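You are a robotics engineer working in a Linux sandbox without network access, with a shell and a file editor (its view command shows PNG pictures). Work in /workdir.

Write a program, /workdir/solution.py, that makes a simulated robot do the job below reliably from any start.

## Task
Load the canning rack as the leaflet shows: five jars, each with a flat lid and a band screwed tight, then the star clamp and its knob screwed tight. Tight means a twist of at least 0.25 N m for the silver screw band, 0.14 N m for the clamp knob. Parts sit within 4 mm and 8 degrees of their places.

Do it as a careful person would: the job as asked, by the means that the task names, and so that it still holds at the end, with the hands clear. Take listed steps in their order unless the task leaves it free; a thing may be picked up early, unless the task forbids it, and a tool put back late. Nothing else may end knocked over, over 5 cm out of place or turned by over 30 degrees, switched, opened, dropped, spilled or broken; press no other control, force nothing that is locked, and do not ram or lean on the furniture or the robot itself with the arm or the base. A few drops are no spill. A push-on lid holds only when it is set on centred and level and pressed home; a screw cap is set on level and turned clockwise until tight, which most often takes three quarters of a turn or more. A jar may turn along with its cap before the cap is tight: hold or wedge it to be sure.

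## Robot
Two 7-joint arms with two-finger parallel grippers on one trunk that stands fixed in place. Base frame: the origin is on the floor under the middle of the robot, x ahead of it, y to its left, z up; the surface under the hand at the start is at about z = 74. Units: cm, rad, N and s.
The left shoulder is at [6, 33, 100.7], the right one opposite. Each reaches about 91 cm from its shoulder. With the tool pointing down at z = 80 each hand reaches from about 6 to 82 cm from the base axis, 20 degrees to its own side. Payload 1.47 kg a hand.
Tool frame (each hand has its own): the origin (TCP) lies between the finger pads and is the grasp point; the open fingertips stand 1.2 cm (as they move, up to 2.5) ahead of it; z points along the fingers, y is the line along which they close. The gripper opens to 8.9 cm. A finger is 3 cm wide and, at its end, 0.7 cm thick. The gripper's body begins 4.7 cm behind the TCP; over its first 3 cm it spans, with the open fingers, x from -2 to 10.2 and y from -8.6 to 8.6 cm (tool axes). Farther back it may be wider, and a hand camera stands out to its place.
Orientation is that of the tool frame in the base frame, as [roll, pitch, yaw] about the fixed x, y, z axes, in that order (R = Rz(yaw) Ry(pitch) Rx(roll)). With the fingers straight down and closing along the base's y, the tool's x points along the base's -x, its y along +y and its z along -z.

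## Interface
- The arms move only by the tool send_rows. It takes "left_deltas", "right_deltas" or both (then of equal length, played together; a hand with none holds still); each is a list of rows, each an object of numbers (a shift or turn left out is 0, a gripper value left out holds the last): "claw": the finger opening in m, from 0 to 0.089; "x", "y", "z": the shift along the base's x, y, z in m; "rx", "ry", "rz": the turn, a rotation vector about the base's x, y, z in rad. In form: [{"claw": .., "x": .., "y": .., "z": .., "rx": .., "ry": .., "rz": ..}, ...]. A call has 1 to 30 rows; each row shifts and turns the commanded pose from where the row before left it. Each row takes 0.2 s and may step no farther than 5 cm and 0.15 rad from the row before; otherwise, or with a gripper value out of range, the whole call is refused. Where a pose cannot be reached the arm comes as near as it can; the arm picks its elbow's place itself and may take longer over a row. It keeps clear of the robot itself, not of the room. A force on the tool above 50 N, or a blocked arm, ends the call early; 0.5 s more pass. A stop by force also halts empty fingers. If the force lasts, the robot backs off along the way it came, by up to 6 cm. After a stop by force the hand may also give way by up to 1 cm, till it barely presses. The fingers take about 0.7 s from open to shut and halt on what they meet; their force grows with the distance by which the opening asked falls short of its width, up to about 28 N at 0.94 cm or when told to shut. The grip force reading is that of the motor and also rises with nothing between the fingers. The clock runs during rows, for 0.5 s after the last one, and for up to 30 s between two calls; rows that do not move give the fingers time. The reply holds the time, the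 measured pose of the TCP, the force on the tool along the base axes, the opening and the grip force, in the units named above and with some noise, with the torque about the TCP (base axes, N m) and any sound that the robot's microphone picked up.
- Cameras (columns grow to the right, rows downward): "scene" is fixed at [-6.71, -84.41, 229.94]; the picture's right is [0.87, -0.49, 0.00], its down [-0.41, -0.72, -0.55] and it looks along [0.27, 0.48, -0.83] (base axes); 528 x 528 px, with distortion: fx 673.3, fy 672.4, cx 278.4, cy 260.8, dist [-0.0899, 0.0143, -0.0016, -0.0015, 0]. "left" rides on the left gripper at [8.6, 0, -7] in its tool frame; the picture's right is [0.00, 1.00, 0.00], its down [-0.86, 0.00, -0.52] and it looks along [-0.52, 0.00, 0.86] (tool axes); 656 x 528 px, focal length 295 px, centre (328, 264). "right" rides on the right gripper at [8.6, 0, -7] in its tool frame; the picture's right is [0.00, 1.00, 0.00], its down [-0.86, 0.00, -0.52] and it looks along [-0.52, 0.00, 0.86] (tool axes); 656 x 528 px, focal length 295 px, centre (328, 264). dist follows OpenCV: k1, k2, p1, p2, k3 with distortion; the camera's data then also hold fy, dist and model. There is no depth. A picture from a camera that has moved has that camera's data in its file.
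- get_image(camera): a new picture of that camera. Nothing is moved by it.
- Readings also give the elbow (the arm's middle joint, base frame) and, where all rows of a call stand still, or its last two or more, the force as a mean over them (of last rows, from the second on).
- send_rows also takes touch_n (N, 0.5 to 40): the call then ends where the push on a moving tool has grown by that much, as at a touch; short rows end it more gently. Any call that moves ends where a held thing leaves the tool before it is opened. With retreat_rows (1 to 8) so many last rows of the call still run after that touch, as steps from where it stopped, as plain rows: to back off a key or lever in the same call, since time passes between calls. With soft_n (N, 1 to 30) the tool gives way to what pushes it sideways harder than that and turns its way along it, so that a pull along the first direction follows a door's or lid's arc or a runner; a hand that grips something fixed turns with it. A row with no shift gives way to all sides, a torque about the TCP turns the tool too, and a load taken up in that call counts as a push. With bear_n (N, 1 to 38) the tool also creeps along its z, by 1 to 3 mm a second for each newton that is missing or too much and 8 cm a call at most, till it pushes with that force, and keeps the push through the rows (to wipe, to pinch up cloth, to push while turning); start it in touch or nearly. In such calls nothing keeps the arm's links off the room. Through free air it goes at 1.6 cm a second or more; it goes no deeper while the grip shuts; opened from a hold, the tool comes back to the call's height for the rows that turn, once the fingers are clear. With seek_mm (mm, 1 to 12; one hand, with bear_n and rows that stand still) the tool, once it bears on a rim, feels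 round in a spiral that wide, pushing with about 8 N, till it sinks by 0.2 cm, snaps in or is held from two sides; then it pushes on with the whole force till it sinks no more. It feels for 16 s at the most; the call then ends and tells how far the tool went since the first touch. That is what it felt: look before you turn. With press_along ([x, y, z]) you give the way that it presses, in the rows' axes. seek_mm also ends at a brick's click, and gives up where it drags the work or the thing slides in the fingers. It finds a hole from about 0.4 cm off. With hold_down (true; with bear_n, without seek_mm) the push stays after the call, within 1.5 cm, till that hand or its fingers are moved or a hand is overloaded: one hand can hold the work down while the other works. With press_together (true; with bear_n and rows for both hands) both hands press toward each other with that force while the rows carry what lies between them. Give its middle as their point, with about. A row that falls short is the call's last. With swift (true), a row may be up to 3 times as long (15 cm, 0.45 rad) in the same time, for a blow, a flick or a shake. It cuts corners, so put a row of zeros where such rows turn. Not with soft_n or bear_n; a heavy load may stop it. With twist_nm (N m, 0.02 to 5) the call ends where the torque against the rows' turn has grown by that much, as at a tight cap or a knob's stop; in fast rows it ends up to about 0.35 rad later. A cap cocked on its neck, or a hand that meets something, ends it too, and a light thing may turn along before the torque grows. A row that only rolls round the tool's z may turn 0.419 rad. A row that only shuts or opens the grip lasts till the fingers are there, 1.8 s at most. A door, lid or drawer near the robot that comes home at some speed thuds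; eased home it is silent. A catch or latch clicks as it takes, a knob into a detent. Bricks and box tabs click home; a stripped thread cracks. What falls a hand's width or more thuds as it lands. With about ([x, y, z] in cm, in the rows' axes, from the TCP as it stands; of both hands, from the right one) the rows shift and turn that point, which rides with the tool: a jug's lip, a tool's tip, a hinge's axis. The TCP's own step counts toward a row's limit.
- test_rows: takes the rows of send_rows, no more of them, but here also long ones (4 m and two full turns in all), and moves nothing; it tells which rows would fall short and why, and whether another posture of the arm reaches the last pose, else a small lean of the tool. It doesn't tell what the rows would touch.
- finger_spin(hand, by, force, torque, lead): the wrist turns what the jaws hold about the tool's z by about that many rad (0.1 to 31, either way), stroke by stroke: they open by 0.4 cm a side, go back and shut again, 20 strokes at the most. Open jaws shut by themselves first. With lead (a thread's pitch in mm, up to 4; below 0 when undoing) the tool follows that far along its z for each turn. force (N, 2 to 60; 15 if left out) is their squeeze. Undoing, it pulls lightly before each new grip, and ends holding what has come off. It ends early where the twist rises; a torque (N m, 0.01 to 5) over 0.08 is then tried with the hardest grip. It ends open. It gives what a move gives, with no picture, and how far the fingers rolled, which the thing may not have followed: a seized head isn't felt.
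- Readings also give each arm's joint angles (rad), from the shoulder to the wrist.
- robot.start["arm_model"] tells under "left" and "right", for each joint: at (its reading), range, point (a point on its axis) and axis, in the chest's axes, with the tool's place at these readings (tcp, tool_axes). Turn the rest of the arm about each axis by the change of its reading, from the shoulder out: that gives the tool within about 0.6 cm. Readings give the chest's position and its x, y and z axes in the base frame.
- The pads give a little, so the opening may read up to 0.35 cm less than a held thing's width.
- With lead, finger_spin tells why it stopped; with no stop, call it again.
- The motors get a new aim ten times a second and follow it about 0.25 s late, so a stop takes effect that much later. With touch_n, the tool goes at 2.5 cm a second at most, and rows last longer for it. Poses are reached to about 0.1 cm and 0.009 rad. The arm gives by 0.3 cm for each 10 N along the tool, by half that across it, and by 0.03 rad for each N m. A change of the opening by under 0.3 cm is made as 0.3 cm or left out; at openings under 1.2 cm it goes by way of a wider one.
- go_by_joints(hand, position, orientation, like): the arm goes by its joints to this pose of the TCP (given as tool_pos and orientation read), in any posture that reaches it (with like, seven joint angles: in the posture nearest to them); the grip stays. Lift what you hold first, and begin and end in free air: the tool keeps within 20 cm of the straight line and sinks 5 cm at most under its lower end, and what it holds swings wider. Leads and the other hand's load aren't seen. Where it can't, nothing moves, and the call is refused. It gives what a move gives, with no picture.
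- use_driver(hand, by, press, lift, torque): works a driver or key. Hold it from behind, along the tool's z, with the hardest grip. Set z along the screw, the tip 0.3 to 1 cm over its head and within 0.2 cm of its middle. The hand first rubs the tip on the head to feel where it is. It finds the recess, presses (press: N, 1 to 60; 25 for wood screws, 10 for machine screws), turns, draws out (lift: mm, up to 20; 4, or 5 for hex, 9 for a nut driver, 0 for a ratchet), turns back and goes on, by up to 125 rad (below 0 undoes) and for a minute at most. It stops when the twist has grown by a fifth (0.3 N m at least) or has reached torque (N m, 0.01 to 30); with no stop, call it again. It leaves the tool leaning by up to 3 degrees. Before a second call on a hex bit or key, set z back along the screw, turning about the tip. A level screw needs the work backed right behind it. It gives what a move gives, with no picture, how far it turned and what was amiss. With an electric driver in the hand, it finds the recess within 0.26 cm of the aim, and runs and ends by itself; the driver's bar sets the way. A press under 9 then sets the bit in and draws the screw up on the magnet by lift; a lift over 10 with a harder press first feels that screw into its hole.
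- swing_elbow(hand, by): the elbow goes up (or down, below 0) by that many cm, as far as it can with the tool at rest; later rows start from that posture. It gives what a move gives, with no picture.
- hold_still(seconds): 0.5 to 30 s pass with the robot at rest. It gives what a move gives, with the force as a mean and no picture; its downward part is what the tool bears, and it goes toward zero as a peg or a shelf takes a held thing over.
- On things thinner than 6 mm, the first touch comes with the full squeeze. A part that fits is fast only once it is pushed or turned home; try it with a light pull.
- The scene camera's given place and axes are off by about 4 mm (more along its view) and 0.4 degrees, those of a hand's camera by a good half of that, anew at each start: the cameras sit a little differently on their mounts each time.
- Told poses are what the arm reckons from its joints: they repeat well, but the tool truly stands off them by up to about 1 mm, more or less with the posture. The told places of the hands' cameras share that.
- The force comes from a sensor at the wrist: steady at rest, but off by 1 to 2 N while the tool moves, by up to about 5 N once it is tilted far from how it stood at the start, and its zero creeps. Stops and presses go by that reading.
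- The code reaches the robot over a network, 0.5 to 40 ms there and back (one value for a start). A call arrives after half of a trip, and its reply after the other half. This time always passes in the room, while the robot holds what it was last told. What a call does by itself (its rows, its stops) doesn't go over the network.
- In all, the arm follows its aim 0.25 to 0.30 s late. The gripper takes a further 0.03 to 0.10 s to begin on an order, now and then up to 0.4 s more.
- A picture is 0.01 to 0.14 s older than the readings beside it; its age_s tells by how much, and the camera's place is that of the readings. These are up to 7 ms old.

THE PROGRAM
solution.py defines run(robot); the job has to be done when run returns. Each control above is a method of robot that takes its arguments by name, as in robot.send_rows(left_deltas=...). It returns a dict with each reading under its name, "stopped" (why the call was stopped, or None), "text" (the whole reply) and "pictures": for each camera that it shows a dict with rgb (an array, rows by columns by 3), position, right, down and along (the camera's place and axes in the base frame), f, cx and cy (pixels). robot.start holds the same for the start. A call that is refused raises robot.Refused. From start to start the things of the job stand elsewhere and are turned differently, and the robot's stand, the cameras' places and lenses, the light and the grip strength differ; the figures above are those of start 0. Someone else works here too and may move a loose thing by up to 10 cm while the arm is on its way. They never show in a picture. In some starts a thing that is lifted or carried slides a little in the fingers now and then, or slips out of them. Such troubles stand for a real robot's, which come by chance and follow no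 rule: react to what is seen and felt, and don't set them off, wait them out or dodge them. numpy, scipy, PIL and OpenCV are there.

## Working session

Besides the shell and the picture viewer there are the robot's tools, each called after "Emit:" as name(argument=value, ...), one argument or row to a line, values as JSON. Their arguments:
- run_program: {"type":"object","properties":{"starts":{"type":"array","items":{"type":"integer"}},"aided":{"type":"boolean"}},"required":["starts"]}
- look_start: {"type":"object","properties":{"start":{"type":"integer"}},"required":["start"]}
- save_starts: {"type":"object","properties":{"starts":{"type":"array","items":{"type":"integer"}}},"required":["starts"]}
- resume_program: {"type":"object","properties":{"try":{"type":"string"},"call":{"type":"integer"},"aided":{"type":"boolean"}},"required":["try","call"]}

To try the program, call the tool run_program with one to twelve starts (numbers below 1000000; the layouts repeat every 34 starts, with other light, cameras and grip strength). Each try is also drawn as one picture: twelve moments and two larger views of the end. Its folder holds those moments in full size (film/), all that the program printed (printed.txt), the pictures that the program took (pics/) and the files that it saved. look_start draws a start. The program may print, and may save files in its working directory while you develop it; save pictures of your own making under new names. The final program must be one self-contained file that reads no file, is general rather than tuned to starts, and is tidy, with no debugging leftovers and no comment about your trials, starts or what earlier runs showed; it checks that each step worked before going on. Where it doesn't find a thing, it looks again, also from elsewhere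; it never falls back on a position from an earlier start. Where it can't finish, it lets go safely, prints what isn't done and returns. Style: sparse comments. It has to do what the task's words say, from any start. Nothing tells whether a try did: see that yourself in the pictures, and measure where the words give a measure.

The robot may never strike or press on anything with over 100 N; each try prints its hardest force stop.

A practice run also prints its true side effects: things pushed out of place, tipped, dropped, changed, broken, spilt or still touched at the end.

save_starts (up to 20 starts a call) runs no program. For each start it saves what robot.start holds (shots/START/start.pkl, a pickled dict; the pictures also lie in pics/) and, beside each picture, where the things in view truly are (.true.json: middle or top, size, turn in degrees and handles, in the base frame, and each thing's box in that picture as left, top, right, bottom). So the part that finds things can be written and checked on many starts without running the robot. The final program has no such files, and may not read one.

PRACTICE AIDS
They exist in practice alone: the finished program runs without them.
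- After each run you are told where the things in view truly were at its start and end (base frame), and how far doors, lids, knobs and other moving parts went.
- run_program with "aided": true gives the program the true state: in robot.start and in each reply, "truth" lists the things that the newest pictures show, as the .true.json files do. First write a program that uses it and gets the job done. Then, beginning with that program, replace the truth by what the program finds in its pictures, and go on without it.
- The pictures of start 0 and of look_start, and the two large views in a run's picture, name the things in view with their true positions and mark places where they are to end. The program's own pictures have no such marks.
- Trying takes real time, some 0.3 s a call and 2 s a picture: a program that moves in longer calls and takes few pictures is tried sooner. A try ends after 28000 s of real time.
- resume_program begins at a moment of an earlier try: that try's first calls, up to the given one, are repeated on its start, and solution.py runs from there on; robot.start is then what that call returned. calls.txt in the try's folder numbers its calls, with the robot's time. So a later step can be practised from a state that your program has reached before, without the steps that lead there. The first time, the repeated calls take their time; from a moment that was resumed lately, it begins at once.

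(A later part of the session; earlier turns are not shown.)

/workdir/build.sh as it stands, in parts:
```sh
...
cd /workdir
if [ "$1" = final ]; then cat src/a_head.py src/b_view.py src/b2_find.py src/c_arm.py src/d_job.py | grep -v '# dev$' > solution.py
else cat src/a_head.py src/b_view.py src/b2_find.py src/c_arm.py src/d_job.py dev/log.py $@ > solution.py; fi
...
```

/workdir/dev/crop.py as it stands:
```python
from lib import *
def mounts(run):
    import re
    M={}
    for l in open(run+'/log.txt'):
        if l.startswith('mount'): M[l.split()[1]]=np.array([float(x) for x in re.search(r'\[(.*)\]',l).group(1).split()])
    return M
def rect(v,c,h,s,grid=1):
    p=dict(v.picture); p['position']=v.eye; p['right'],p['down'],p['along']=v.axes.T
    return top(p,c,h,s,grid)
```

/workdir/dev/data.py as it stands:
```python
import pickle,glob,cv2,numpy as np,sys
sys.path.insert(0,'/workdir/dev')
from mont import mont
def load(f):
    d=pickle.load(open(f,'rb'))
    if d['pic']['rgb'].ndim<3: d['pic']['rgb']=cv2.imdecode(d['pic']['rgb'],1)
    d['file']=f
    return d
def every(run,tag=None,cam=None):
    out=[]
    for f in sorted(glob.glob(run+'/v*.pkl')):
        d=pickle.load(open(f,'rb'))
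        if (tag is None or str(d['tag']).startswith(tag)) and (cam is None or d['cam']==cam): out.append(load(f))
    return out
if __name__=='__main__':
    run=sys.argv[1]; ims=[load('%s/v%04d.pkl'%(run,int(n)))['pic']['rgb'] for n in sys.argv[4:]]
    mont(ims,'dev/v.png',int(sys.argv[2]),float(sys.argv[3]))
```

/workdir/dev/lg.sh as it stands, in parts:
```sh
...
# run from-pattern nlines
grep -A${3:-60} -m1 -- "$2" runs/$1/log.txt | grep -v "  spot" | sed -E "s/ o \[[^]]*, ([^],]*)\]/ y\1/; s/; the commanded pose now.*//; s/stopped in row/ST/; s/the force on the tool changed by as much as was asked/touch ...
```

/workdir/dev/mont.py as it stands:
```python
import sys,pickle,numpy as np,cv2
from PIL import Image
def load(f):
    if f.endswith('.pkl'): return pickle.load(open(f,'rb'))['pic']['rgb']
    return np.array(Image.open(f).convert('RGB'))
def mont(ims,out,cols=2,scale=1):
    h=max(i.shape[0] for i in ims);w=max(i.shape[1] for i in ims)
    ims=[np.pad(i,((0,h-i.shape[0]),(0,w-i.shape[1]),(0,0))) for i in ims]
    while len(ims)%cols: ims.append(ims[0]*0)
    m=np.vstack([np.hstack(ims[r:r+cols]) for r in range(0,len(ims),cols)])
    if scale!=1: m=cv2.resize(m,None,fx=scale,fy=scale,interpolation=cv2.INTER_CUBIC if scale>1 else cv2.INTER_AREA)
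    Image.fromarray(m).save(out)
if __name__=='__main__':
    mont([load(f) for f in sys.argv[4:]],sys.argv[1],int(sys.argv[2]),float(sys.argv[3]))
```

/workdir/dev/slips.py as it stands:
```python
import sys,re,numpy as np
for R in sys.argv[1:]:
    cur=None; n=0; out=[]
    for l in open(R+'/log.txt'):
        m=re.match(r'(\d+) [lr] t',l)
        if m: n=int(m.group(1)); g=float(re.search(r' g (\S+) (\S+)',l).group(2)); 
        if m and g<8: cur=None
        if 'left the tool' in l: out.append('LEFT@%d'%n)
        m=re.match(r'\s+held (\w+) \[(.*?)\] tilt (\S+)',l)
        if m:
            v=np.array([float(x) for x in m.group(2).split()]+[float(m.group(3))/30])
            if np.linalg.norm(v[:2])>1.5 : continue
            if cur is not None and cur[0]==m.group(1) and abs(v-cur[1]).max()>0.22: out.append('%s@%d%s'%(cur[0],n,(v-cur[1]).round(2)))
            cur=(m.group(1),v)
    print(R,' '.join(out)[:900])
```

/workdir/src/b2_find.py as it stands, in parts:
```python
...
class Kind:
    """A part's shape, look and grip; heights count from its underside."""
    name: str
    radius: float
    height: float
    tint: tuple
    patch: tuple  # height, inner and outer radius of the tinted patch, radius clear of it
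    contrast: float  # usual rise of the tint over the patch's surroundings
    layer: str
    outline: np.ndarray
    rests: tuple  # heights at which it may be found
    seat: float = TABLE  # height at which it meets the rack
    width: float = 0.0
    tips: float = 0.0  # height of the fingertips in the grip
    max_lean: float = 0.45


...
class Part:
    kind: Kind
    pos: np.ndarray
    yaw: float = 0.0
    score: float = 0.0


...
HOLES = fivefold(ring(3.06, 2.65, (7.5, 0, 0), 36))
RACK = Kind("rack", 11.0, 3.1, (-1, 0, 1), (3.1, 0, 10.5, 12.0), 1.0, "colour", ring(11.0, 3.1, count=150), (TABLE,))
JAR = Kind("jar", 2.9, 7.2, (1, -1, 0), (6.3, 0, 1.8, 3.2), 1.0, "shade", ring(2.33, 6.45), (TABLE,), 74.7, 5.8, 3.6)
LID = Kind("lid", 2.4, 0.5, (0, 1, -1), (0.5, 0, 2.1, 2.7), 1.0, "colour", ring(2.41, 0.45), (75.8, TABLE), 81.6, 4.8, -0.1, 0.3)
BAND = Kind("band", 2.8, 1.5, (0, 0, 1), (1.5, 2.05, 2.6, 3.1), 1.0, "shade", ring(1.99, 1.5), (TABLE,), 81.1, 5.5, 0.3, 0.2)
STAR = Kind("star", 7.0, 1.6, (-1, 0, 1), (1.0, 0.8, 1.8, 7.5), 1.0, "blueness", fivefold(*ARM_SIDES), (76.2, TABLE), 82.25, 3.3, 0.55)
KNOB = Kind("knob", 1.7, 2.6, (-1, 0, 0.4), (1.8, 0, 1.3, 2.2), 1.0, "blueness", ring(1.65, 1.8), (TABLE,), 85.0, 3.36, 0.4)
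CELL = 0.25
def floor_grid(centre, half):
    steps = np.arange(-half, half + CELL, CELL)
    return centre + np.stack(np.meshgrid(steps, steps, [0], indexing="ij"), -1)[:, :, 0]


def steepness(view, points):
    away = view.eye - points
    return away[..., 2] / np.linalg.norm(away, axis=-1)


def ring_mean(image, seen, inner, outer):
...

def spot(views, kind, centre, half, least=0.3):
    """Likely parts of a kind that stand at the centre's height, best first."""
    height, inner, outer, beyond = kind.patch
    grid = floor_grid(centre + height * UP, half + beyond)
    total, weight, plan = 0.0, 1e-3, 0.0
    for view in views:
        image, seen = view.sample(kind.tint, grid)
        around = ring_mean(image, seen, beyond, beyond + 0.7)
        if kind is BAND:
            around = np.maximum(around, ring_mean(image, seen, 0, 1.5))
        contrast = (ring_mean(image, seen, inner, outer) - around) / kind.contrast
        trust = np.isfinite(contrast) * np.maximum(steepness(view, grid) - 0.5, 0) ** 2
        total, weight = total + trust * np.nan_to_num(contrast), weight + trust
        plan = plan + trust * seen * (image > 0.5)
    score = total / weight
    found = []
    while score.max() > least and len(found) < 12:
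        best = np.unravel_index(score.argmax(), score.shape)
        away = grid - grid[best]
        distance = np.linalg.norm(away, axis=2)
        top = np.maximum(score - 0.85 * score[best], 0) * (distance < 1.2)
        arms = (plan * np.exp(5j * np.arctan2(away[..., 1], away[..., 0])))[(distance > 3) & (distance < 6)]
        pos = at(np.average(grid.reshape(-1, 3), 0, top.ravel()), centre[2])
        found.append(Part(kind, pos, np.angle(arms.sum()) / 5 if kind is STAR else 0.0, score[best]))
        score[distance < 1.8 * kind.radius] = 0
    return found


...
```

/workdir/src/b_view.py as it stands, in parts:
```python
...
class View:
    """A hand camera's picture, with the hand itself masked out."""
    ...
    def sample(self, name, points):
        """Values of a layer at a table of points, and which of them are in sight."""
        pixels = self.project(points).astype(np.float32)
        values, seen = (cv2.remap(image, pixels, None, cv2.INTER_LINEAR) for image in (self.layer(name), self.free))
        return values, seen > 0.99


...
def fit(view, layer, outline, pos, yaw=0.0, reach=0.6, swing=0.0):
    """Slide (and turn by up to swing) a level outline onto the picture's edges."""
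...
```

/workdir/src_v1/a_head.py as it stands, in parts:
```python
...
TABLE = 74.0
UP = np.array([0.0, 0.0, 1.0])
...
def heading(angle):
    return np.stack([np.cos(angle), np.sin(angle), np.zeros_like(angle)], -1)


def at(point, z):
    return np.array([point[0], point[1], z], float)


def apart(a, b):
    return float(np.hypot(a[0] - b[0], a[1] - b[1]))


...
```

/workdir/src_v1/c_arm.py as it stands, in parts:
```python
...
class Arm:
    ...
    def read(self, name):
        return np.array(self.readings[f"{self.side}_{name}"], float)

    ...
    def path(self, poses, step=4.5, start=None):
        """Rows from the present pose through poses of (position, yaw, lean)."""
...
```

```bash
cd /workdir; python - <<'EOF'
s=open('src/b2_find.py').read()
s=s[:s.index("def spot(views")]+'''def contrast_plan(views, kind, grid):
    """How strongly the kind's tinted patch stands out at each place of the grid."""
    _, inner, outer, beyond = kind.patch
    total, weight = 0.0, 1e-3
    for view in views:
        image, seen = view.sample(kind.tint, grid)
        around = ring_mean(image, seen, beyond, beyond + 0.7)
        if kind is BAND:
            around = np.maximum(around, ring_mean(image, seen, 0, 1.5))
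        contrast = ring_mean(image, seen, inner, outer) - around
        trust = np.isfinite(contrast) * np.maximum(steepness(view, grid) - 0.4, 0) ** 2
        total, weight = total + trust * np.fmax(contrast, 0) ** 2, weight + trust
    return np.sqrt(total / weight)


def star_yaw(view, pos):
    angles = np.linspace(0, 2 * np.pi, 180, endpoint=False)
    values, seen = view.sample(STAR.tint, pos + np.arange(3, 6, 0.5)[:, None, None] * heading(angles))
    return np.angle(np.sum(seen * (values > 0.5) * np.exp(5j * angles))) / 5


def measure(view, part, reach=0.6):
    """Fit the part's outline near its place."""
    kind = part.kind
    found = fit(view, kind.layer, kind.outline, part.pos, part.yaw, reach, 0.06 * (kind is STAR))
    print("  measure", kind.name, found.pos.round(2), (found.pos - part.pos)[:2].round(2), "yaw %.3f sup %.2f scale %.3f" % (found.yaw, found.support, found.growth))  # dev
    return found


def search(views, kind, centre, half, count, taken=()):
    """Up to count parts of a kind at the centre's height: tinted patches with the right outline."""
    grid = floor_grid(centre + kind.patch[0] * UP, half + kind.patch[3])
    score = contrast_plan(views, kind, grid)

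    def clear(pos, radius):
        score[np.linalg.norm(grid[..., :2] - pos[:2], axis=2) < radius] = 0

    for part in taken:
        clear(part.pos, part.kind.radius + 0.5)
    found = []
    for _ in range(20 + 4 * count):
        if score.max() < 0.25 or len(found) == count:
            break
        part = Part(kind, at(grid[np.unravel_index(score.argmax(), score.shape)], centre[2]))
        top = score.max()  # dev
        clear(part.pos, 1.5 if kind.radius < 5 else 5)
        rim = part.pos + kind.outline[None, :, :3]
        for view in sorted(views, key=lambda v: -v.sample("shade", rim)[1].mean() * steepness(v, part.pos))[:3]:
            part.yaw = star_yaw(view, part.pos) if kind is STAR else 0.0
            shape = fit(view, kind.layer, kind.outline, part.pos, part.yaw, 0.9, 0.06 * (kind is STAR))
            STAT.append((kind.name, part.pos[:2].round(1), round(top, 2), round(shape.support, 2), round(shape.growth, 2)))  # dev
            if shape.support > 0.8:
                found.append(Part(kind, shape.pos, shape.yaw))
                clear(shape.pos, 1.8 * kind.radius)
                break
    return found


STAT = []  # dev
def find_leaflet(views, rack):
    """Points along the foot of the leaflet, the large pale patch behind the rack."""
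    grid = floor_grid(at(rack.pos, TABLE), 50)
    distance = np.linalg.norm(grid - rack.pos, axis=2)
    total, weight = 0.0, 1e-3
    for view in views:
        image, seen = view.sample(RACK.tint, grid)
        trust = seen * np.maximum(steepness(view, grid) - 0.5, 0) ** 2
        total, weight = total + trust * image, weight + trust
    plan = total / weight
    pale = plan > np.median(plan[distance < 10]) - 0.35
    pale &= (weight > 0.01) & (distance > 12.5) & (grid[..., 0] > rack.pos[0] + 5)
    count, labels, stats, _ = cv2.connectedComponentsWithStats(cv2.morphologyEx(np.uint8(pale), cv2.MORPH_OPEN, np.ones((5, 5))))
    paper = np.isin(labels, [k for k in range(1, count) if stats[k, cv2.CC_STAT_AREA] * CELL ** 2 > 100])
    return np.array([grid[paper[:, k].argmax(), k] for k in range(0, len(grid), 4) if paper[:, k].any()]).reshape(-1, 3)
'''
s=s.replace("    contrast: float  # usual rise of the tint over the patch's surroundings\n","").replace("), 1.0, \"","), \"").replace("    score: float = 0.0\n","")
open('src/b2_find.py','w').write(s)
EOF
cat > dev/lib.py <<'EOF'
import sys,builtins; sys.path.insert(0,'/workdir/dev')
from data import *; from geo import top,side,plane
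def print(*a):
    if not (a and isinstance(a[0],str) and a[0].startswith('  ')): builtins.print(*a)
for f in ('a_head','b_view','b2_find','c_arm'): exec(open('/workdir/src/%s.py'%f).read())
np.set_printoptions(precision=3,suppress=True,linewidth=200)
def mk(d,mount=np.zeros(6)): return View(d['pic'],mount,d['last'][d['cam']+'_finger_gap'])
def tr(d,n): return [t for t in d['truth'] if n in t['name']]
def near(d,n,p=None):
    p=d['pic']['position'] if p is None else p
    return min(tr(d,n),key=lambda t:apart(t['centre'],p))
NAMES={'rack':'rack','jar':'jar','lid':'lid','band':'band','star':'clamp','knob':'knob'}
EOF
cat > dev/surv.py <<'EOF'
from lib import *
import time,re
from layouts import truth
ims=[]
for R in sys.argv[1:]:
    s=int(re.search(r'start(\d+)',R).group(1))%34
    V=[mk(load(f)) for f in sorted(glob.glob(R+'/v*.pkl'))[:6]]; t0=time.time(); taken=[]; o=[]
    for kind,n in ((RACK,1),(STAR,1),(BAND,5),(LID,5),(JAR,5),(KNOB,1)):
        STAT.clear()
        F=search(V,kind,np.array([58,12,kind.rests[0]]),55,n,taken); taken+=F
        bad=[a[3] for a in STAT if all(apart(a[1],p.pos)>1.6 for p in F)]
        good=[a for a in STAT if a[3]>0.8]
        o.append('%s %d sc%.2f sup%.2f bad%.2f(%d)'%(kind.name,len(F),min([a[2] for a in good] or [0]),min([a[3] for a in good] or [0]),max(bad or [0]),len(bad)))
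    L=find_leaflet(V,taken[0])
    print(R[5:],' | '.join(o),'%.1fs'%(time.time()-t0))
    g=floor_grid(np.array([58,12,74.]),62)[::-1,::-1]; tot=0;w=1e-6
    for v in V:
        c,seen=v.sample('colour',g); t=(seen*np.maximum(steepness(v,g)-.4,0)**6)[...,None]; tot=tot+t*c**2; w=w+t
    im=np.ascontiguousarray(np.clip(tot/w,0,255).astype('u1')); px=lambda p:(int((74-p[1])*4),int((120-p[0])*4))
    for p in taken: cv2.circle(im,px(p.pos),int(p.kind.radius*4)+2,{'jar':(0,255,0),'knob':(0,255,255)}.get(p.kind.name,(255,0,255)),1)
    for p in L: cv2.circle(im,px(p),1,(255,0,0),-1)
    ims.append(im[80:400])
mont(ims,'dev/v.png',3,1)
EOF
python dev/surv.py runs/021_start{0,3,9,22} runs/018_start42 runs/023_start22
```

```text
021_start0 rack 1 sc0.68 sup1.00 bad0.00(0) | star 1 sc2.32 sup0.95 bad0.00(0) | band 5 sc1.12 sup1.00 bad0.00(0) | lid 5 sc0.68 sup0.97 bad0.00(0) | jar 5 sc0.73 sup0.82 bad0.00(0) | knob 0 sc0.00 sup0.00 bad0.79(72) 3.7s
021_start3 rack 1 sc0.92 sup1.00 bad0.00(0) | star 1 sc2.37 sup0.98 bad0.00(0) | band 5 sc1.37 sup1.00 bad0.00(0) | lid 5 sc0.94 sup0.93 bad0.00(0) | jar 5 sc1.05 sup0.99 bad0.00(0) | knob 1 sc0.94 sup1.00 bad0.44(3) 3.2s
021_start9 rack 1 sc0.87 sup1.00 bad0.00(0) | star 1 sc2.19 sup1.00 bad0.00(0) | band 5 sc1.34 sup1.00 bad0.00(0) | lid 5 sc0.98 sup0.96 bad0.00(0) | jar 5 sc1.31 sup0.88 bad0.00(0) | knob 1 sc0.94 sup0.97 bad0.53(3) 3.3s
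021_start22 rack 1 sc0.82 sup1.00 bad0.00(0) | star 1 sc2.18 sup0.98 bad0.00(0) | band 5 sc1.33 sup1.00 bad0.00(0) | lid 5 sc0.79 sup0.97 bad0.00(0) | jar 4 sc0.57 sup0.83 bad0.75(102) | knob 0 sc0.00 sup0.00 bad0.78(72) 3.9s
018_start42 rack 1 sc0.95 sup0.99 bad0.00(0) | star 1 sc2.54 sup1.00 bad0.00(0) | band 4 sc1.36 sup1.00 bad0.69(60) | lid 4 sc1.08 sup0.81 bad0.60(54) | jar 5 sc0.95 sup0.97 bad0.00(0) | knob 1 sc0.89 sup0.90 bad0.72(18) 3.6s
023_start22 rack 1 sc0.81 sup1.00 bad0.00(0) | star 1 sc2.17 sup0.98 bad0.00(0) | band 5 sc1.32 sup1.00 bad0.00(0) | lid 5 sc0.79 sup0.97 bad0.00(0) | jar 4 sc0.56 sup0.82 bad0.75(99) | knob 0 sc0.00 sup0.00 bad0.78(72) 4.0s
```

View /workdir/dev/v.png

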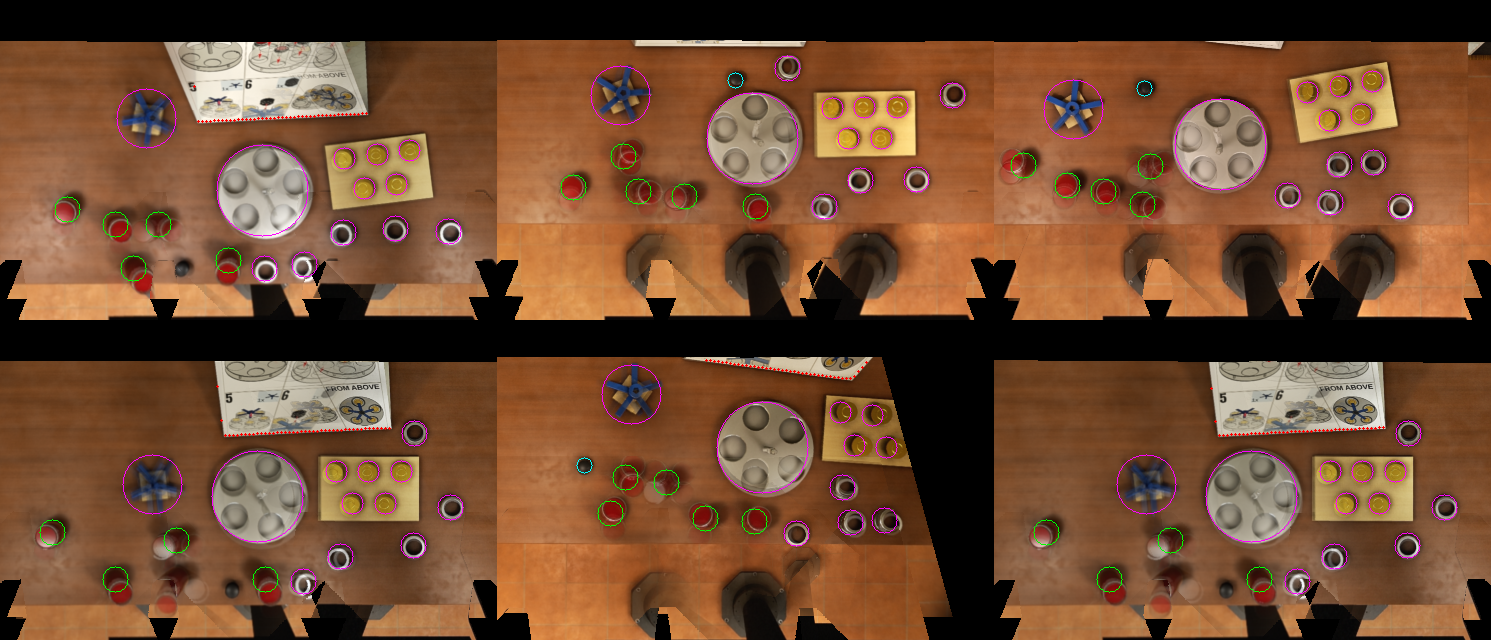

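```bash
cd /workdir; python dev/slips.py runs/021_start*; grep -n "== load_band" runs/021_start0/log.txt | tail -3; awk '/== load_band/{n++} n==5' runs/021_start0/log.txt | grep -v "  spot" | sed -E "s/ o \[[^]]*, ([^],]*)\]/ y\1/; s/; the commanded pose now.*//; s/stopped in row/ST/; s/the force on the tool changed by as much as was asked/touch/; s/ j7 [-0-9.]*//; s/ +/ /g" | cut -c1-150 | head -64
```

```text
runs/021_start0 lid@260[-0.16  0.12 -1.66  0.  ] lid@272[ 0.01  0.04 -0.27  0.  ] LEFT@518 LEFT@518
runs/021_start22 jar@144[0.06 0.   0.28 0.  ] lid@376[-0.03  0.01 -0.86  0.  ] lid@381[-0.03 -0.32 -0.24  0.  ] lid@388[ 0.02 -0.28 -0.22  0.  ] lid@509[-0.14 -0.18 -0.25  0.03] clamp@577[ 0.03  0.02 -1.13  0.  ] clamp@582[-0.12 -1.01 -0.1   0.  ] clamp@589[-0.12 -0.98 -0.06  0.  ] clamp@596[-0.12 -1.   -0.06  0.  ] clamp@602[-0.14 -1.02 -0.06  0.  ] clamp@609[-0.15 -1.01 -0.08  0.  ] clamp@616[-0.12 -1.01 -0.09  0.  ]
runs/021_start3 lid@235[ 0.03  0.01 -0.09  1.03] lid@236[0.05 0.02 0.01 0.3 ]
runs/021_start9 lid@269[ 0.12 -0.04 -0.23  0.  ] lid@317[ 0.   -0.07 -1.56  0.  ] lid@322[ 0.07 -0.07 -0.26  0.  ] lid@329[ 0.11 -0.07 -0.23  0.  ] lid@387[-0.04 -0.13 -0.23  0.  ] lid@445[ 0.16  0.   -0.26  0.  ] clamp@571[ 0.12 -0.04 -1.07  0.  ]
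891:== load_band 3
1159:== load_band 3
1206:== load_band 3
== load_band 3
485 r t770 n17 p [34.89, -49.92, 103.04] y-0.534 F [-0.2, 0.0, 0.1] Tz -0.01 g 6.44 0.2 
486 l t772 n9 p [46.03, 52.01, 104.04] y0.004 F [-0.1, 0.4, 0.5] Tz -0.02 g 6.44 0.1 
487 PIC left survey
488 l t774 n7 p [62.98, 49.98, 103.96] y-0.007 F [0.1, 0.5, 0.4] Tz -0.02 g 6.44 0.1 
489 PIC left survey
490 l t777 n11 p [63.0, 16.06, 104.05] y0.007 F [-0.2, 0.3, 0.5] Tz -0.02 g 6.44 0.0 
491 PIC left survey
492 l t779 n7 p [45.99, 13.98, 104.05] y-0.002 F [0.1, 0.5, 0.2] Tz -0.03 g 6.44 0.0 
493 PIC left survey
494 l t782 n12 p [34.96, 51.99, 102.95] y0.576 F [-0.4, 0.5, 0.2] Tz -0.01 g 6.44 0.1 
495 r t784 n9 p [46.07, -27.92, 104.07] y-0.007 F [-0.5, -0.3, 0.5] Tz 0.0 g 6.44 0.0 
496 PIC right survey
497 r t786 n7 p [63.0, -26.09, 103.99] y0.005 F [-0.5, -0.2, 0.5] Tz -0.01 g 6.44 0.1 
498 PIC right survey
Trying again: no band was in sight
```

```bash
cd /workdir; sed -n 1206,1290p runs/021_start0/log.txt | grep -v "  spot" | sed -E "s/ o \[[^]]*, ([^],]*)\]/ y\1/; s/; the commanded pose now.*//; s/stopped in row/ST/; s/the force on the tool changed by as much as was asked/touch/; s/ j7 [-0-9.]*//; s/ +/ /g" | cut -c1-150 | head -52
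```

```text
== load_band 3
726 r t1079 n8 p [34.91, -50.0, 103.01] y-0.524 F [-0.1, -0.2, 0.1] Tz -0.01 g 6.44 0.1 
727 l t1082 n9 p [46.09, 52.04, 104.06] y0.002 F [-0.3, 0.7, 0.5] Tz -0.04 g 0.0 22.4 
728 PIC left survey
729 l t1084 n7 p [62.99, 49.97, 104.02] y-0.002 F [0.0, 0.5, 0.4] Tz -0.03 g 0.0 22.8 
730 PIC left survey
731 l t1086 n11 p [63.0, 16.0, 103.93] y-0.004 F [-0.2, 0.5, 0.3] Tz -0.03 g 0.0 22.6 
732 PIC left survey
733 l t1088 n7 p [46.03, 14.04, 104.05] y0.002 F [-0.1, 0.8, 0.6] Tz -0.04 g 0.0 22.2 
734 PIC left survey
735 l t1091 n12 p [34.9, 51.92, 103.02] y0.581 F [-0.3, 0.7, 0.5] Tz -0.01 g 0.0 22.9 
736 r t1094 n9 p [46.02, -27.98, 103.95] y-0.005 F [-0.5, -0.1, 0.2] Tz -0.01 g 6.44 0.1 
737 PIC right survey
738 r t1096 n7 p [63.02, -25.95, 104.01] y0.002 F [-0.3, -0.1, 0.4] Tz -0.02 g 6.44 0.1 
739 PIC right survey
740 r t1101 n12 p [34.99, -50.06, 102.97] y-0.534 F [-0.1, -0.3, 0.3] Tz -0.02 g 6.44 0.1 
741 l t1103 n9 p [36.01, 62.03, 103.95] y0.0 F [-0.2, 0.9, 0.4] Tz -0.05 g 0.0 22.3 
742 PIC left survey
743 l t1105 n8 p [56.07, 65.96, 104.03] y0.0 F [0.1, 0.7, 0.5] Tz -0.04 g 0.0 22.7 
744 PIC left survey
745 l t1108 n11 p [65.96, 34.05, 104.04] y0.001 F [-0.1, 0.8, 0.4] Tz -0.04 g 0.0 22.8 
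746 PIC left survey
747 l t1111 n10 p [35.94, 30.01, 103.98] y0.002 F [0.2, 0.5, 0.3] Tz -0.03 g 0.0 23.0 
748 PIC left survey
749 l t1113 n9 p [35.01, 51.98, 103.01] y0.574 F [-0.1, 0.6, 0.3] Tz -0.01 g 0.0 22.6 
750 r t1117 n13 p [36.0, -7.97, 104.06] y0.002 F [-0.7, -0.2, 0.4] Tz 0.0 g 6.44 0.0 
751 PIC right survey
752 r t1119 n9 p [60.01, -6.06, 104.01] y-0.002 F [-0.2, 0.1, 0.3] Tz -0.02 g 6.44 0.0 
753 PIC right survey
754 r t1122 n11 p [66.03, -39.99, 103.95] y-0.002 F [-0.4, -0.3, 0.2] Tz -0.01 g 6.44 0.1 
755 PIC right survey
756 r t1125 n9 p [40.03, -45.92, 104.0] y0.003 F [-0.5, -0.1, 0.3] Tz -0.01 g 6.44 0.1 
757 PIC right survey
Not found: band
Trying again: no band was in sight
```

```bash
cd /workdir; cat > dev/lg.sh <<'EOF'
#!/bin/bash
# run first-call last-call [width]
awk -v a=$2 -v b=$3 '/^[0-9]+ /{n=$1} n>=a && n<=b' runs/$1/log.txt | grep -v "  spot" | sed -E "s/ o \[[^]]*, ([^],]*)\]/ y\1/; s/; the commanded pose now.*//; s/stopped in row/ST/; s/the force on the tool changed by as much as was asked/touch/; s/ j7 [-0-9.]*//; s/ +/ /g; s/, /,/g" | cut -c1-${4:-150}
EOF
dev/lg.sh 021_start0 499 545
```

```text
499 l t789 n1 p [34.98,51.98,102.92] y0.576 F [-0.3,0.5,0.3] Tz -0.02 g 6.84 0.1 
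500 r t792 n12 p [34.96,-49.99,102.98] y-0.525 F [-0.1,0.0,0.2] Tz -0.01 g 6.44 0.1 
501 l t796 n16 p [30.3,12.03,89.93] y-1.056 F [-0.4,0.7,0.5] Tz -0.01 g 6.84 0.2 
502 PIC left inspect band
 measure band [32.79 7.68 74. ] [ 0.02 -0.03] yaw 0.000 sup 1.00 scale -0.041
503 l t798 n7 p [32.85,7.75,78.72] y-1.054 F [-0.2,0.3,0.4] Tz -0.01 g 6.84 0.2 
504 PIC left hover band
 measure band [32.8 7.69 74. ] [0. 0.01] yaw 0.000 sup 1.00 scale -0.015
505 l t800 n5 {'touch_n': 4.0} p [32.76,7.64,76.39] y-1.063 F [-0.4,0.4,0.5] Tz -0.01 g 6.84 0.1 
506 l t801 n1 p [32.77,7.64,76.39] y-1.063 F [-0.3,0.6,0.6] Tz -0.02 g 5.49 28.1 
 held band [-0.04 -0.05 1.59] tilt 0 yaw 12.0 [32.8,7.7,74.8]
507 PIC left gripped band
 measure band [32.72 7.65 74. ] [-0.07 -0.03] yaw 0.000 sup 0.92 scale 0.000
508 l t803 n4 p [32.77,7.66,78.49] y-1.061 F [-0.4,0.8,0.2] Tz -0.01 g 5.49 27.9 
 held band [0.07 0. 1.69] tilt 1 yaw 12.0 [32.8,7.6,76.8]
509 l t806 n13 p [39.91,4.36,89.96] y-0.138 F [-0.5,0.7,0.3] Tz -0.02 g 5.49 27.8 
 held band [-0.02 -0.04 1.66] tilt 0 yaw 65.0 [39.9,4.4,88.3]
510 PIC left aim band
 measure lid [45.94 3.56 81.6 ] [0.04 0.01] yaw 0.661 sup 0.82 scale 0.002
 measure band [39.8 4.34 87.57] [-0.09 -0.06] yaw 0.925 sup 0.92 scale 0.009
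511 l t808 n6 p [45.97,3.52,85.03] y-0.131 F [-0.5,0.7,0.2] Tz -0.01 g 5.49 27.7 
 held band [0.04 0.01 1.63] tilt 1 yaw 65.0 [46.0,3.5,83.4]
512 PIC left above band
513 l t810 n14 {'touch_n': 3.0} p [45.97,3.53,84.37] y-0.14 F [-0.3,0.6,0.3] Tz -0.01 g 5.49 28.1 ST 7 (left hand): touch
 held band [0.04 0.02 1.67] tilt 0 yaw 65.0 [46.0,3.5,82.7]
lower band [-0. 0. 0.88] [-0.3 0.6 0.3]
514 l t810 n1 p [45.97,3.52,84.37] y-0.14 F [-0.5,0.4,0.3] Tz -0.01 g 6.4 0.0 
515 l t813 n10 p [45.99,3.6,84.46] y0.772 F [-0.4,0.6,0.5] Tz -0.02 g 6.4 0.1 
516 l t815 n1 p [45.96,3.58,84.69] y0.768 F [-1.4,2.2,4.9] Tz -0.03 g 5.36 25.2 
 held band [0.17 0.02 2.79] tilt 0 yaw 68.0 [46.1,3.7,81.9]
517 l t816 n3 p [45.96,3.58,84.69] y0.77 F [-0.6,1.9,6.2] Tz -0.03 g 5.36 25.1 
 held band [0.17 0.01 2.79] tilt 0 yaw 68.0 [46.1,3.7,81.9]
518 l t819 n24 {'twist_nm': 0.08} p [46.34,5.0,85.02] y-0.049 F [-0.2,1.3,0.5] Tz -0.01 g 0.0 20.5 ST 9 (left hand): the held thing left the tool; the
stroke [46.34 5. 85.02] -0.81 [-0.2 1.3 0.5] [-0.11 -0.04 -0.01] ST 9 (left hand): the held thing left the tool; the commanded pose is now the measure
519 l t820 n1 p [46.36,4.84,85.1] y-0.051 F [-0.4,0.7,0.6] Tz -0.02 g 6.44 0.2 
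520 l t822 n9 p [45.99,3.6,85.15] y-0.806 F [-0.2,0.6,0.4] Tz -0.01 g 6.44 0.1 
521 l t824 n1 p [46.0,3.6,85.15] y-0.805 F [-0.1,0.6,0.3] Tz -0.01 g 0.0 21.0 
522 l t825 n1 p [46.0,3.6,85.15] y-0.806 F [-0.2,0.7,0.2] Tz -0.01 g 6.4 0.0 
523 l t826 n4 p [45.88,3.52,85.12] y-0.656 F [-0.1,0.5,0.2] Tz -0.02 g 6.4 0.1 
524 l t828 n1 p [45.88,3.52,85.13] y-0.656 F [-0.2,0.6,0.5] Tz -0.01 g 0.0 22.4 
525 l t829 n1 p [45.88,3.52,85.13] y-0.656 F [-0.3,0.7,0.3] Tz -0.01 g 6.4 0.0 
526 l t830 n4 p [45.93,3.57,85.11] y-0.506 F [-0.4,0.7,0.5] Tz -0.01 g 6.4 0.1 
527 l t832 n1 p [45.92,3.56,85.1] y-0.506 F [-0.3,0.5,0.4] Tz -0.02 g 0.0 20.7 
528 l t833 n1 p [45.93,3.57,85.09] y-0.506 F [-0.3,0.4,0.3] Tz -0.01 g 6.4 0.2 
529 l t834 n3 p [45.93,3.57,85.1] y-0.581 F [-0.4,0.6,0.3] Tz -0.02 g 6.4 0.0 
530 l t835 n1 p [45.93,3.57,85.09] y-0.581 F [-0.4,0.5,0.4] Tz -0.01 g 0.0 21.6 
flats [5.5 5.5 5.5] 0.0
531 l t836 n3 p [45.52,3.19,84.73] y-0.581 F [0.5,0.8,0.5] Tz -0.02 g 0.0 22.0 
532 l t838 n3 p [45.28,2.87,84.58] y-0.581 F [1.1,2.1,4.2] Tz -0.04 g 0.0 21.9 
533 l t839 n3 p [45.19,2.66,84.58] y-0.58 F [4.0,3.9,8.1] Tz -0.08 g 0.0 22.0 
534 l t840 n1 p [45.13,2.6,84.61] y-0.618 F [3.8,3.3,7.9] Tz 0.02 g 0.0 22.1 
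 twist 0.06 [4.2 2.7 7.6] 0.0 84.61
535 l t841 n3 p [44.98,2.39,84.66] y-0.62 F [3.1,4.2,9.1] Tz 0.0 g 0.0 21.7 
536 l t842 n1 p [44.94,2.27,84.66] y-0.661 F [2.3,3.9,8.3] Tz 0.02 g 0.0 21.8 
 twist 0.04 [2.7 3.3 8. ] 0.0 84.66
537 l t843 n3 p [44.73,2.03,84.71] y-0.665 F [2.6,3.1,8.7] Tz 0.01 g 0.0 21.5 
538 l t843 n1 p [44.68,1.95,84.7] y-0.696 F [1.9,3.8,9.9] Tz 0.05 g 0.0 21.1 
 twist 0.07 [2.3 3.2 9.6] 0.0 84.7
539 l t845 n3 p [44.51,1.75,84.72] y-0.702 F [2.1,3.9,8.4] Tz 0.03 g 0.0 22.0 
540 l t845 n1 p [44.49,1.72,84.73] y-0.738 F [2.1,4.5,8.3] Tz 0.07 g 0.0 21.3 
 twist 0.08 [2.5 3.9 8. ] 0.0 84.73
541 l t846 n3 p [44.47,1.67,84.7] y-0.737 F [3.3,6.7,8.9] Tz 0.04 g 0.0 21.6 
542 l t847 n1 p [44.42,1.66,84.72] y-0.773 F [3.5,5.8,8.3] Tz 0.09 g 0.0 22.2 
 twist 0.11 [3.9 5.2 8. ] 0.0 84.72
543 l t848 n3 p [44.41,1.63,84.72] y-0.771 F [4.6,6.9,8.4] Tz 0.06 g 0.0 22.0 
544 l t849 n1 p [44.37,1.61,84.71] y-0.81 F [4.4,7.2,8.8] Tz 0.09 g 0.0 21.4 
 twist 0.10 [4.8 6.6 8.5] 0.0 84.71
545 l t850 n3 p [44.4,1.54,84.7] y-0.81 F [4.8,8.2,7.6] Tz 0.08 g 0.0 21.6 
```

```bash
cd /workdir; cat runs/021_start9/printed.txt | tail -5; n=$(grep -B3 -m1 "did not arrive" runs/021_start9/log.txt | head -1 | cut -d' ' -f1); grep -B6 -m1 "did not arrive" runs/021_start9/log.txt | cut -c1-260; for r in 9 22; do grep -E "twist [0-9-]|flats" runs/021_start$r/log.txt | awk '{if($1=="flats")printf "\n%s ",$NF; else printf "%s ",$2}'; done; echo; cat > dev/t.py <<'EOF'
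from crop import *
K={k.name:k for k in (JAR,LID,BAND,STAR,KNOB)}
for name in ('jar','lid','star','knob'):
  for R in ['021_start0','021_start3','021_start9','021_start22']:
    R='runs/'+R; M=mounts(R); kind=K[name]; o=[]; p=None
    for d in every(R):
        if not d['tag'].endswith(' '+name): continue
        v=mk(d,M[d['cam']])
        if d['tag'].startswith('inspect'):
            tool=np.array(d['last'][d['cam']+'_tool_pos']); F=search([v],kind,at(v.eye,kind.rests[0]),8,1)
            p=F[0] if F else None; o.append('|')
        elif p and d['tag'].startswith(('hover','gripped')):
            f=measure(v,p); g=floor_grid(p.pos+kind.patch[0]*UP,9); c=contrast_plan([v],kind,g)
            o.append('%.2f/%.2f/c%.1f'%(f.support,apart(f.pos,p.pos),c[36,36]))
    print(name,' '.join(o))
EOF
python dev/t.py
```

```text
Trying again: the knob does not run up against a stop
Trying again: the right arm did not arrive (None)
Trying again: the right arm did not arrive (None)
Trying again: the right arm did not arrive (None)
  spot knob [ 20.9 -12.2  74. ] 0.54
  spot knob [35.6  2.9 74. ] 0.5
== load_knob 5
625 r t1060 n1  p [63.1, -25.96, 104.01] o [-3.14, -0.299, -0.003] F [0.0, 0.1, -0.2] Tz 0.02 g 4.56 0.1 j7 -0.019 
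626 r t1064 n20  p [20.13, 32.52, 90.31] o [3.138, -0.305, 1.346] F [-0.6, 0.7, 0.0] Tz -0.02 g 4.56 0.0 j7 -0.171 right hand out of reach, approached as far as the arm can: row 18 (row 18: the arm would meet the other arm; short by 1.2 cm and 0.017 rad)
627 r t1065 n2  p [20.08, 32.5, 90.26] o [3.14, -0.307, 1.347] F [-0.2, 0.3, -0.1] Tz 0.0 g 4.56 0.1 j7 -0.176 right hand out of reach, approached as far as the arm can: row 1 (row 1: the arm would meet the other arm; short by 1.2 cm and 0.035 rad)
Trying again: the right arm did not arrive (None)

5.49 0.18 0.18 0.26 0.32 
5.4 0.22 0.25 0.34 
5.43 0.25 0.29 0.35 
5.43 0.12 0.21 0.15 0.34 
5.49 0.17 0.23 0.25 0.33 
5.43 0.18 0.16 0.38 
5.47 0.19 0.29 0.34 
5.4 0.14 0.21 0.27 0.29 0.35 
5.47 0.13 0.28 0.39 
5.4 0.13 0.22 0.32 
jar | 0.75/0.25/c1.3 0.49/0.48/c0.0 | 0.57/0.29/c1.6 0.39/0.51/c0.0 | 0.81/0.27/c1.7 0.64/0.03/c0.0 | 0.61/0.25/c1.6 0.51/0.46/c0.0 | 0.56/0.29/c1.5 0.36/0.50/c0.0
jar | 0.68/0.22/c1.6 0.51/0.39/c0.0 | 0.60/0.24/c1.7 0.46/0.46/c0.0 | 0.44/0.28/c1.6 0.46/0.50/c0.0 | 0.54/0.26/c1.7 0.39/0.46/c0.0 | 0.56/0.28/c1.7 0.50/0.49/c0.0
jar | 0.69/0.03/c1.7 0.69/0.05/c0.0 | 0.50/0.23/c1.7 0.29/0.44/c0.0 | 0.64/0.29/c0.9 0.54/0.05/c0.0 | 0.56/0.28/c1.6 0.35/0.50/c0.0 | 0.68/0.29/c1.4 0.71/0.07/c0.0
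jar | 0.57/0.34/c1.2 0.65/0.07/c0.0 | 0.64/0.02/c1.6 0.65/0.03/c0.0 | 0.61/0.32/c1.8 0.57/0.56/c0.0 | 0.53/0.33/c1.6 0.61/0.07/c0.0 | 0.56/0.26/c1.4 0.35/0.49/c0.0
lid | 0.67/0.05/c1.1 1.00/0.03/c1.2 | 0.82/0.04/c0.2 0.39/0.09/c0.1 | 0.68/0.01/c1.3 0.90/0.05/c1.3 | 0.82/0.04/c1.2 0.38/0.12/c1.1 | 0.89/0.07/c0.9 0.38/0.20/c0.8
lid | 0.99/0.04/c1.3 1.00/0.04/c1.3 | 0.64/0.04/c0.5 0.58/0.08/c0.6 | 0.83/0.03/c0.7 0.26/0.15/c0.7 | | 0.81/0.05/c0.4 0.32/0.09/c0.4 | 0.76/0.02/c0.4 0.25/0.07/c0.4
lid | 0.96/0.05/c1.3 1.00/0.06/c1.2 | 0.62/0.04/c0.8 0.74/0.05/c0.8 | 0.89/0.03/c1.2 0.38/0.06/c1.1 | | 0.97/0.03/c0.3 0.51/0.13/c0.4 | 0.92/0.09/c0.8 0.36/0.12/c0.8
lid | 0.75/0.05/c1.0 0.58/0.01/c1.0 | 0.99/0.05/c0.1 0.90/0.07/c0.0 | 0.85/0.06/c0.9 0.47/0.13/c0.8 | 0.85/0.10/c0.9 0.40/0.15/c0.9 | 0.88/0.05/c0.6 0.36/0.21/c0.6
star 
star 
star | 0.75/0.05/c1.9 0.57/0.08/c1.9
star | 0.73/0.06/c2.0 0.61/0.10/c1.9
knob 
knob 
knob | 0.75/0.07/c0.9 0.31/0.13/c0.0
knob | 0.67/0.12/c0.8 0.32/0.18/c0.0
```

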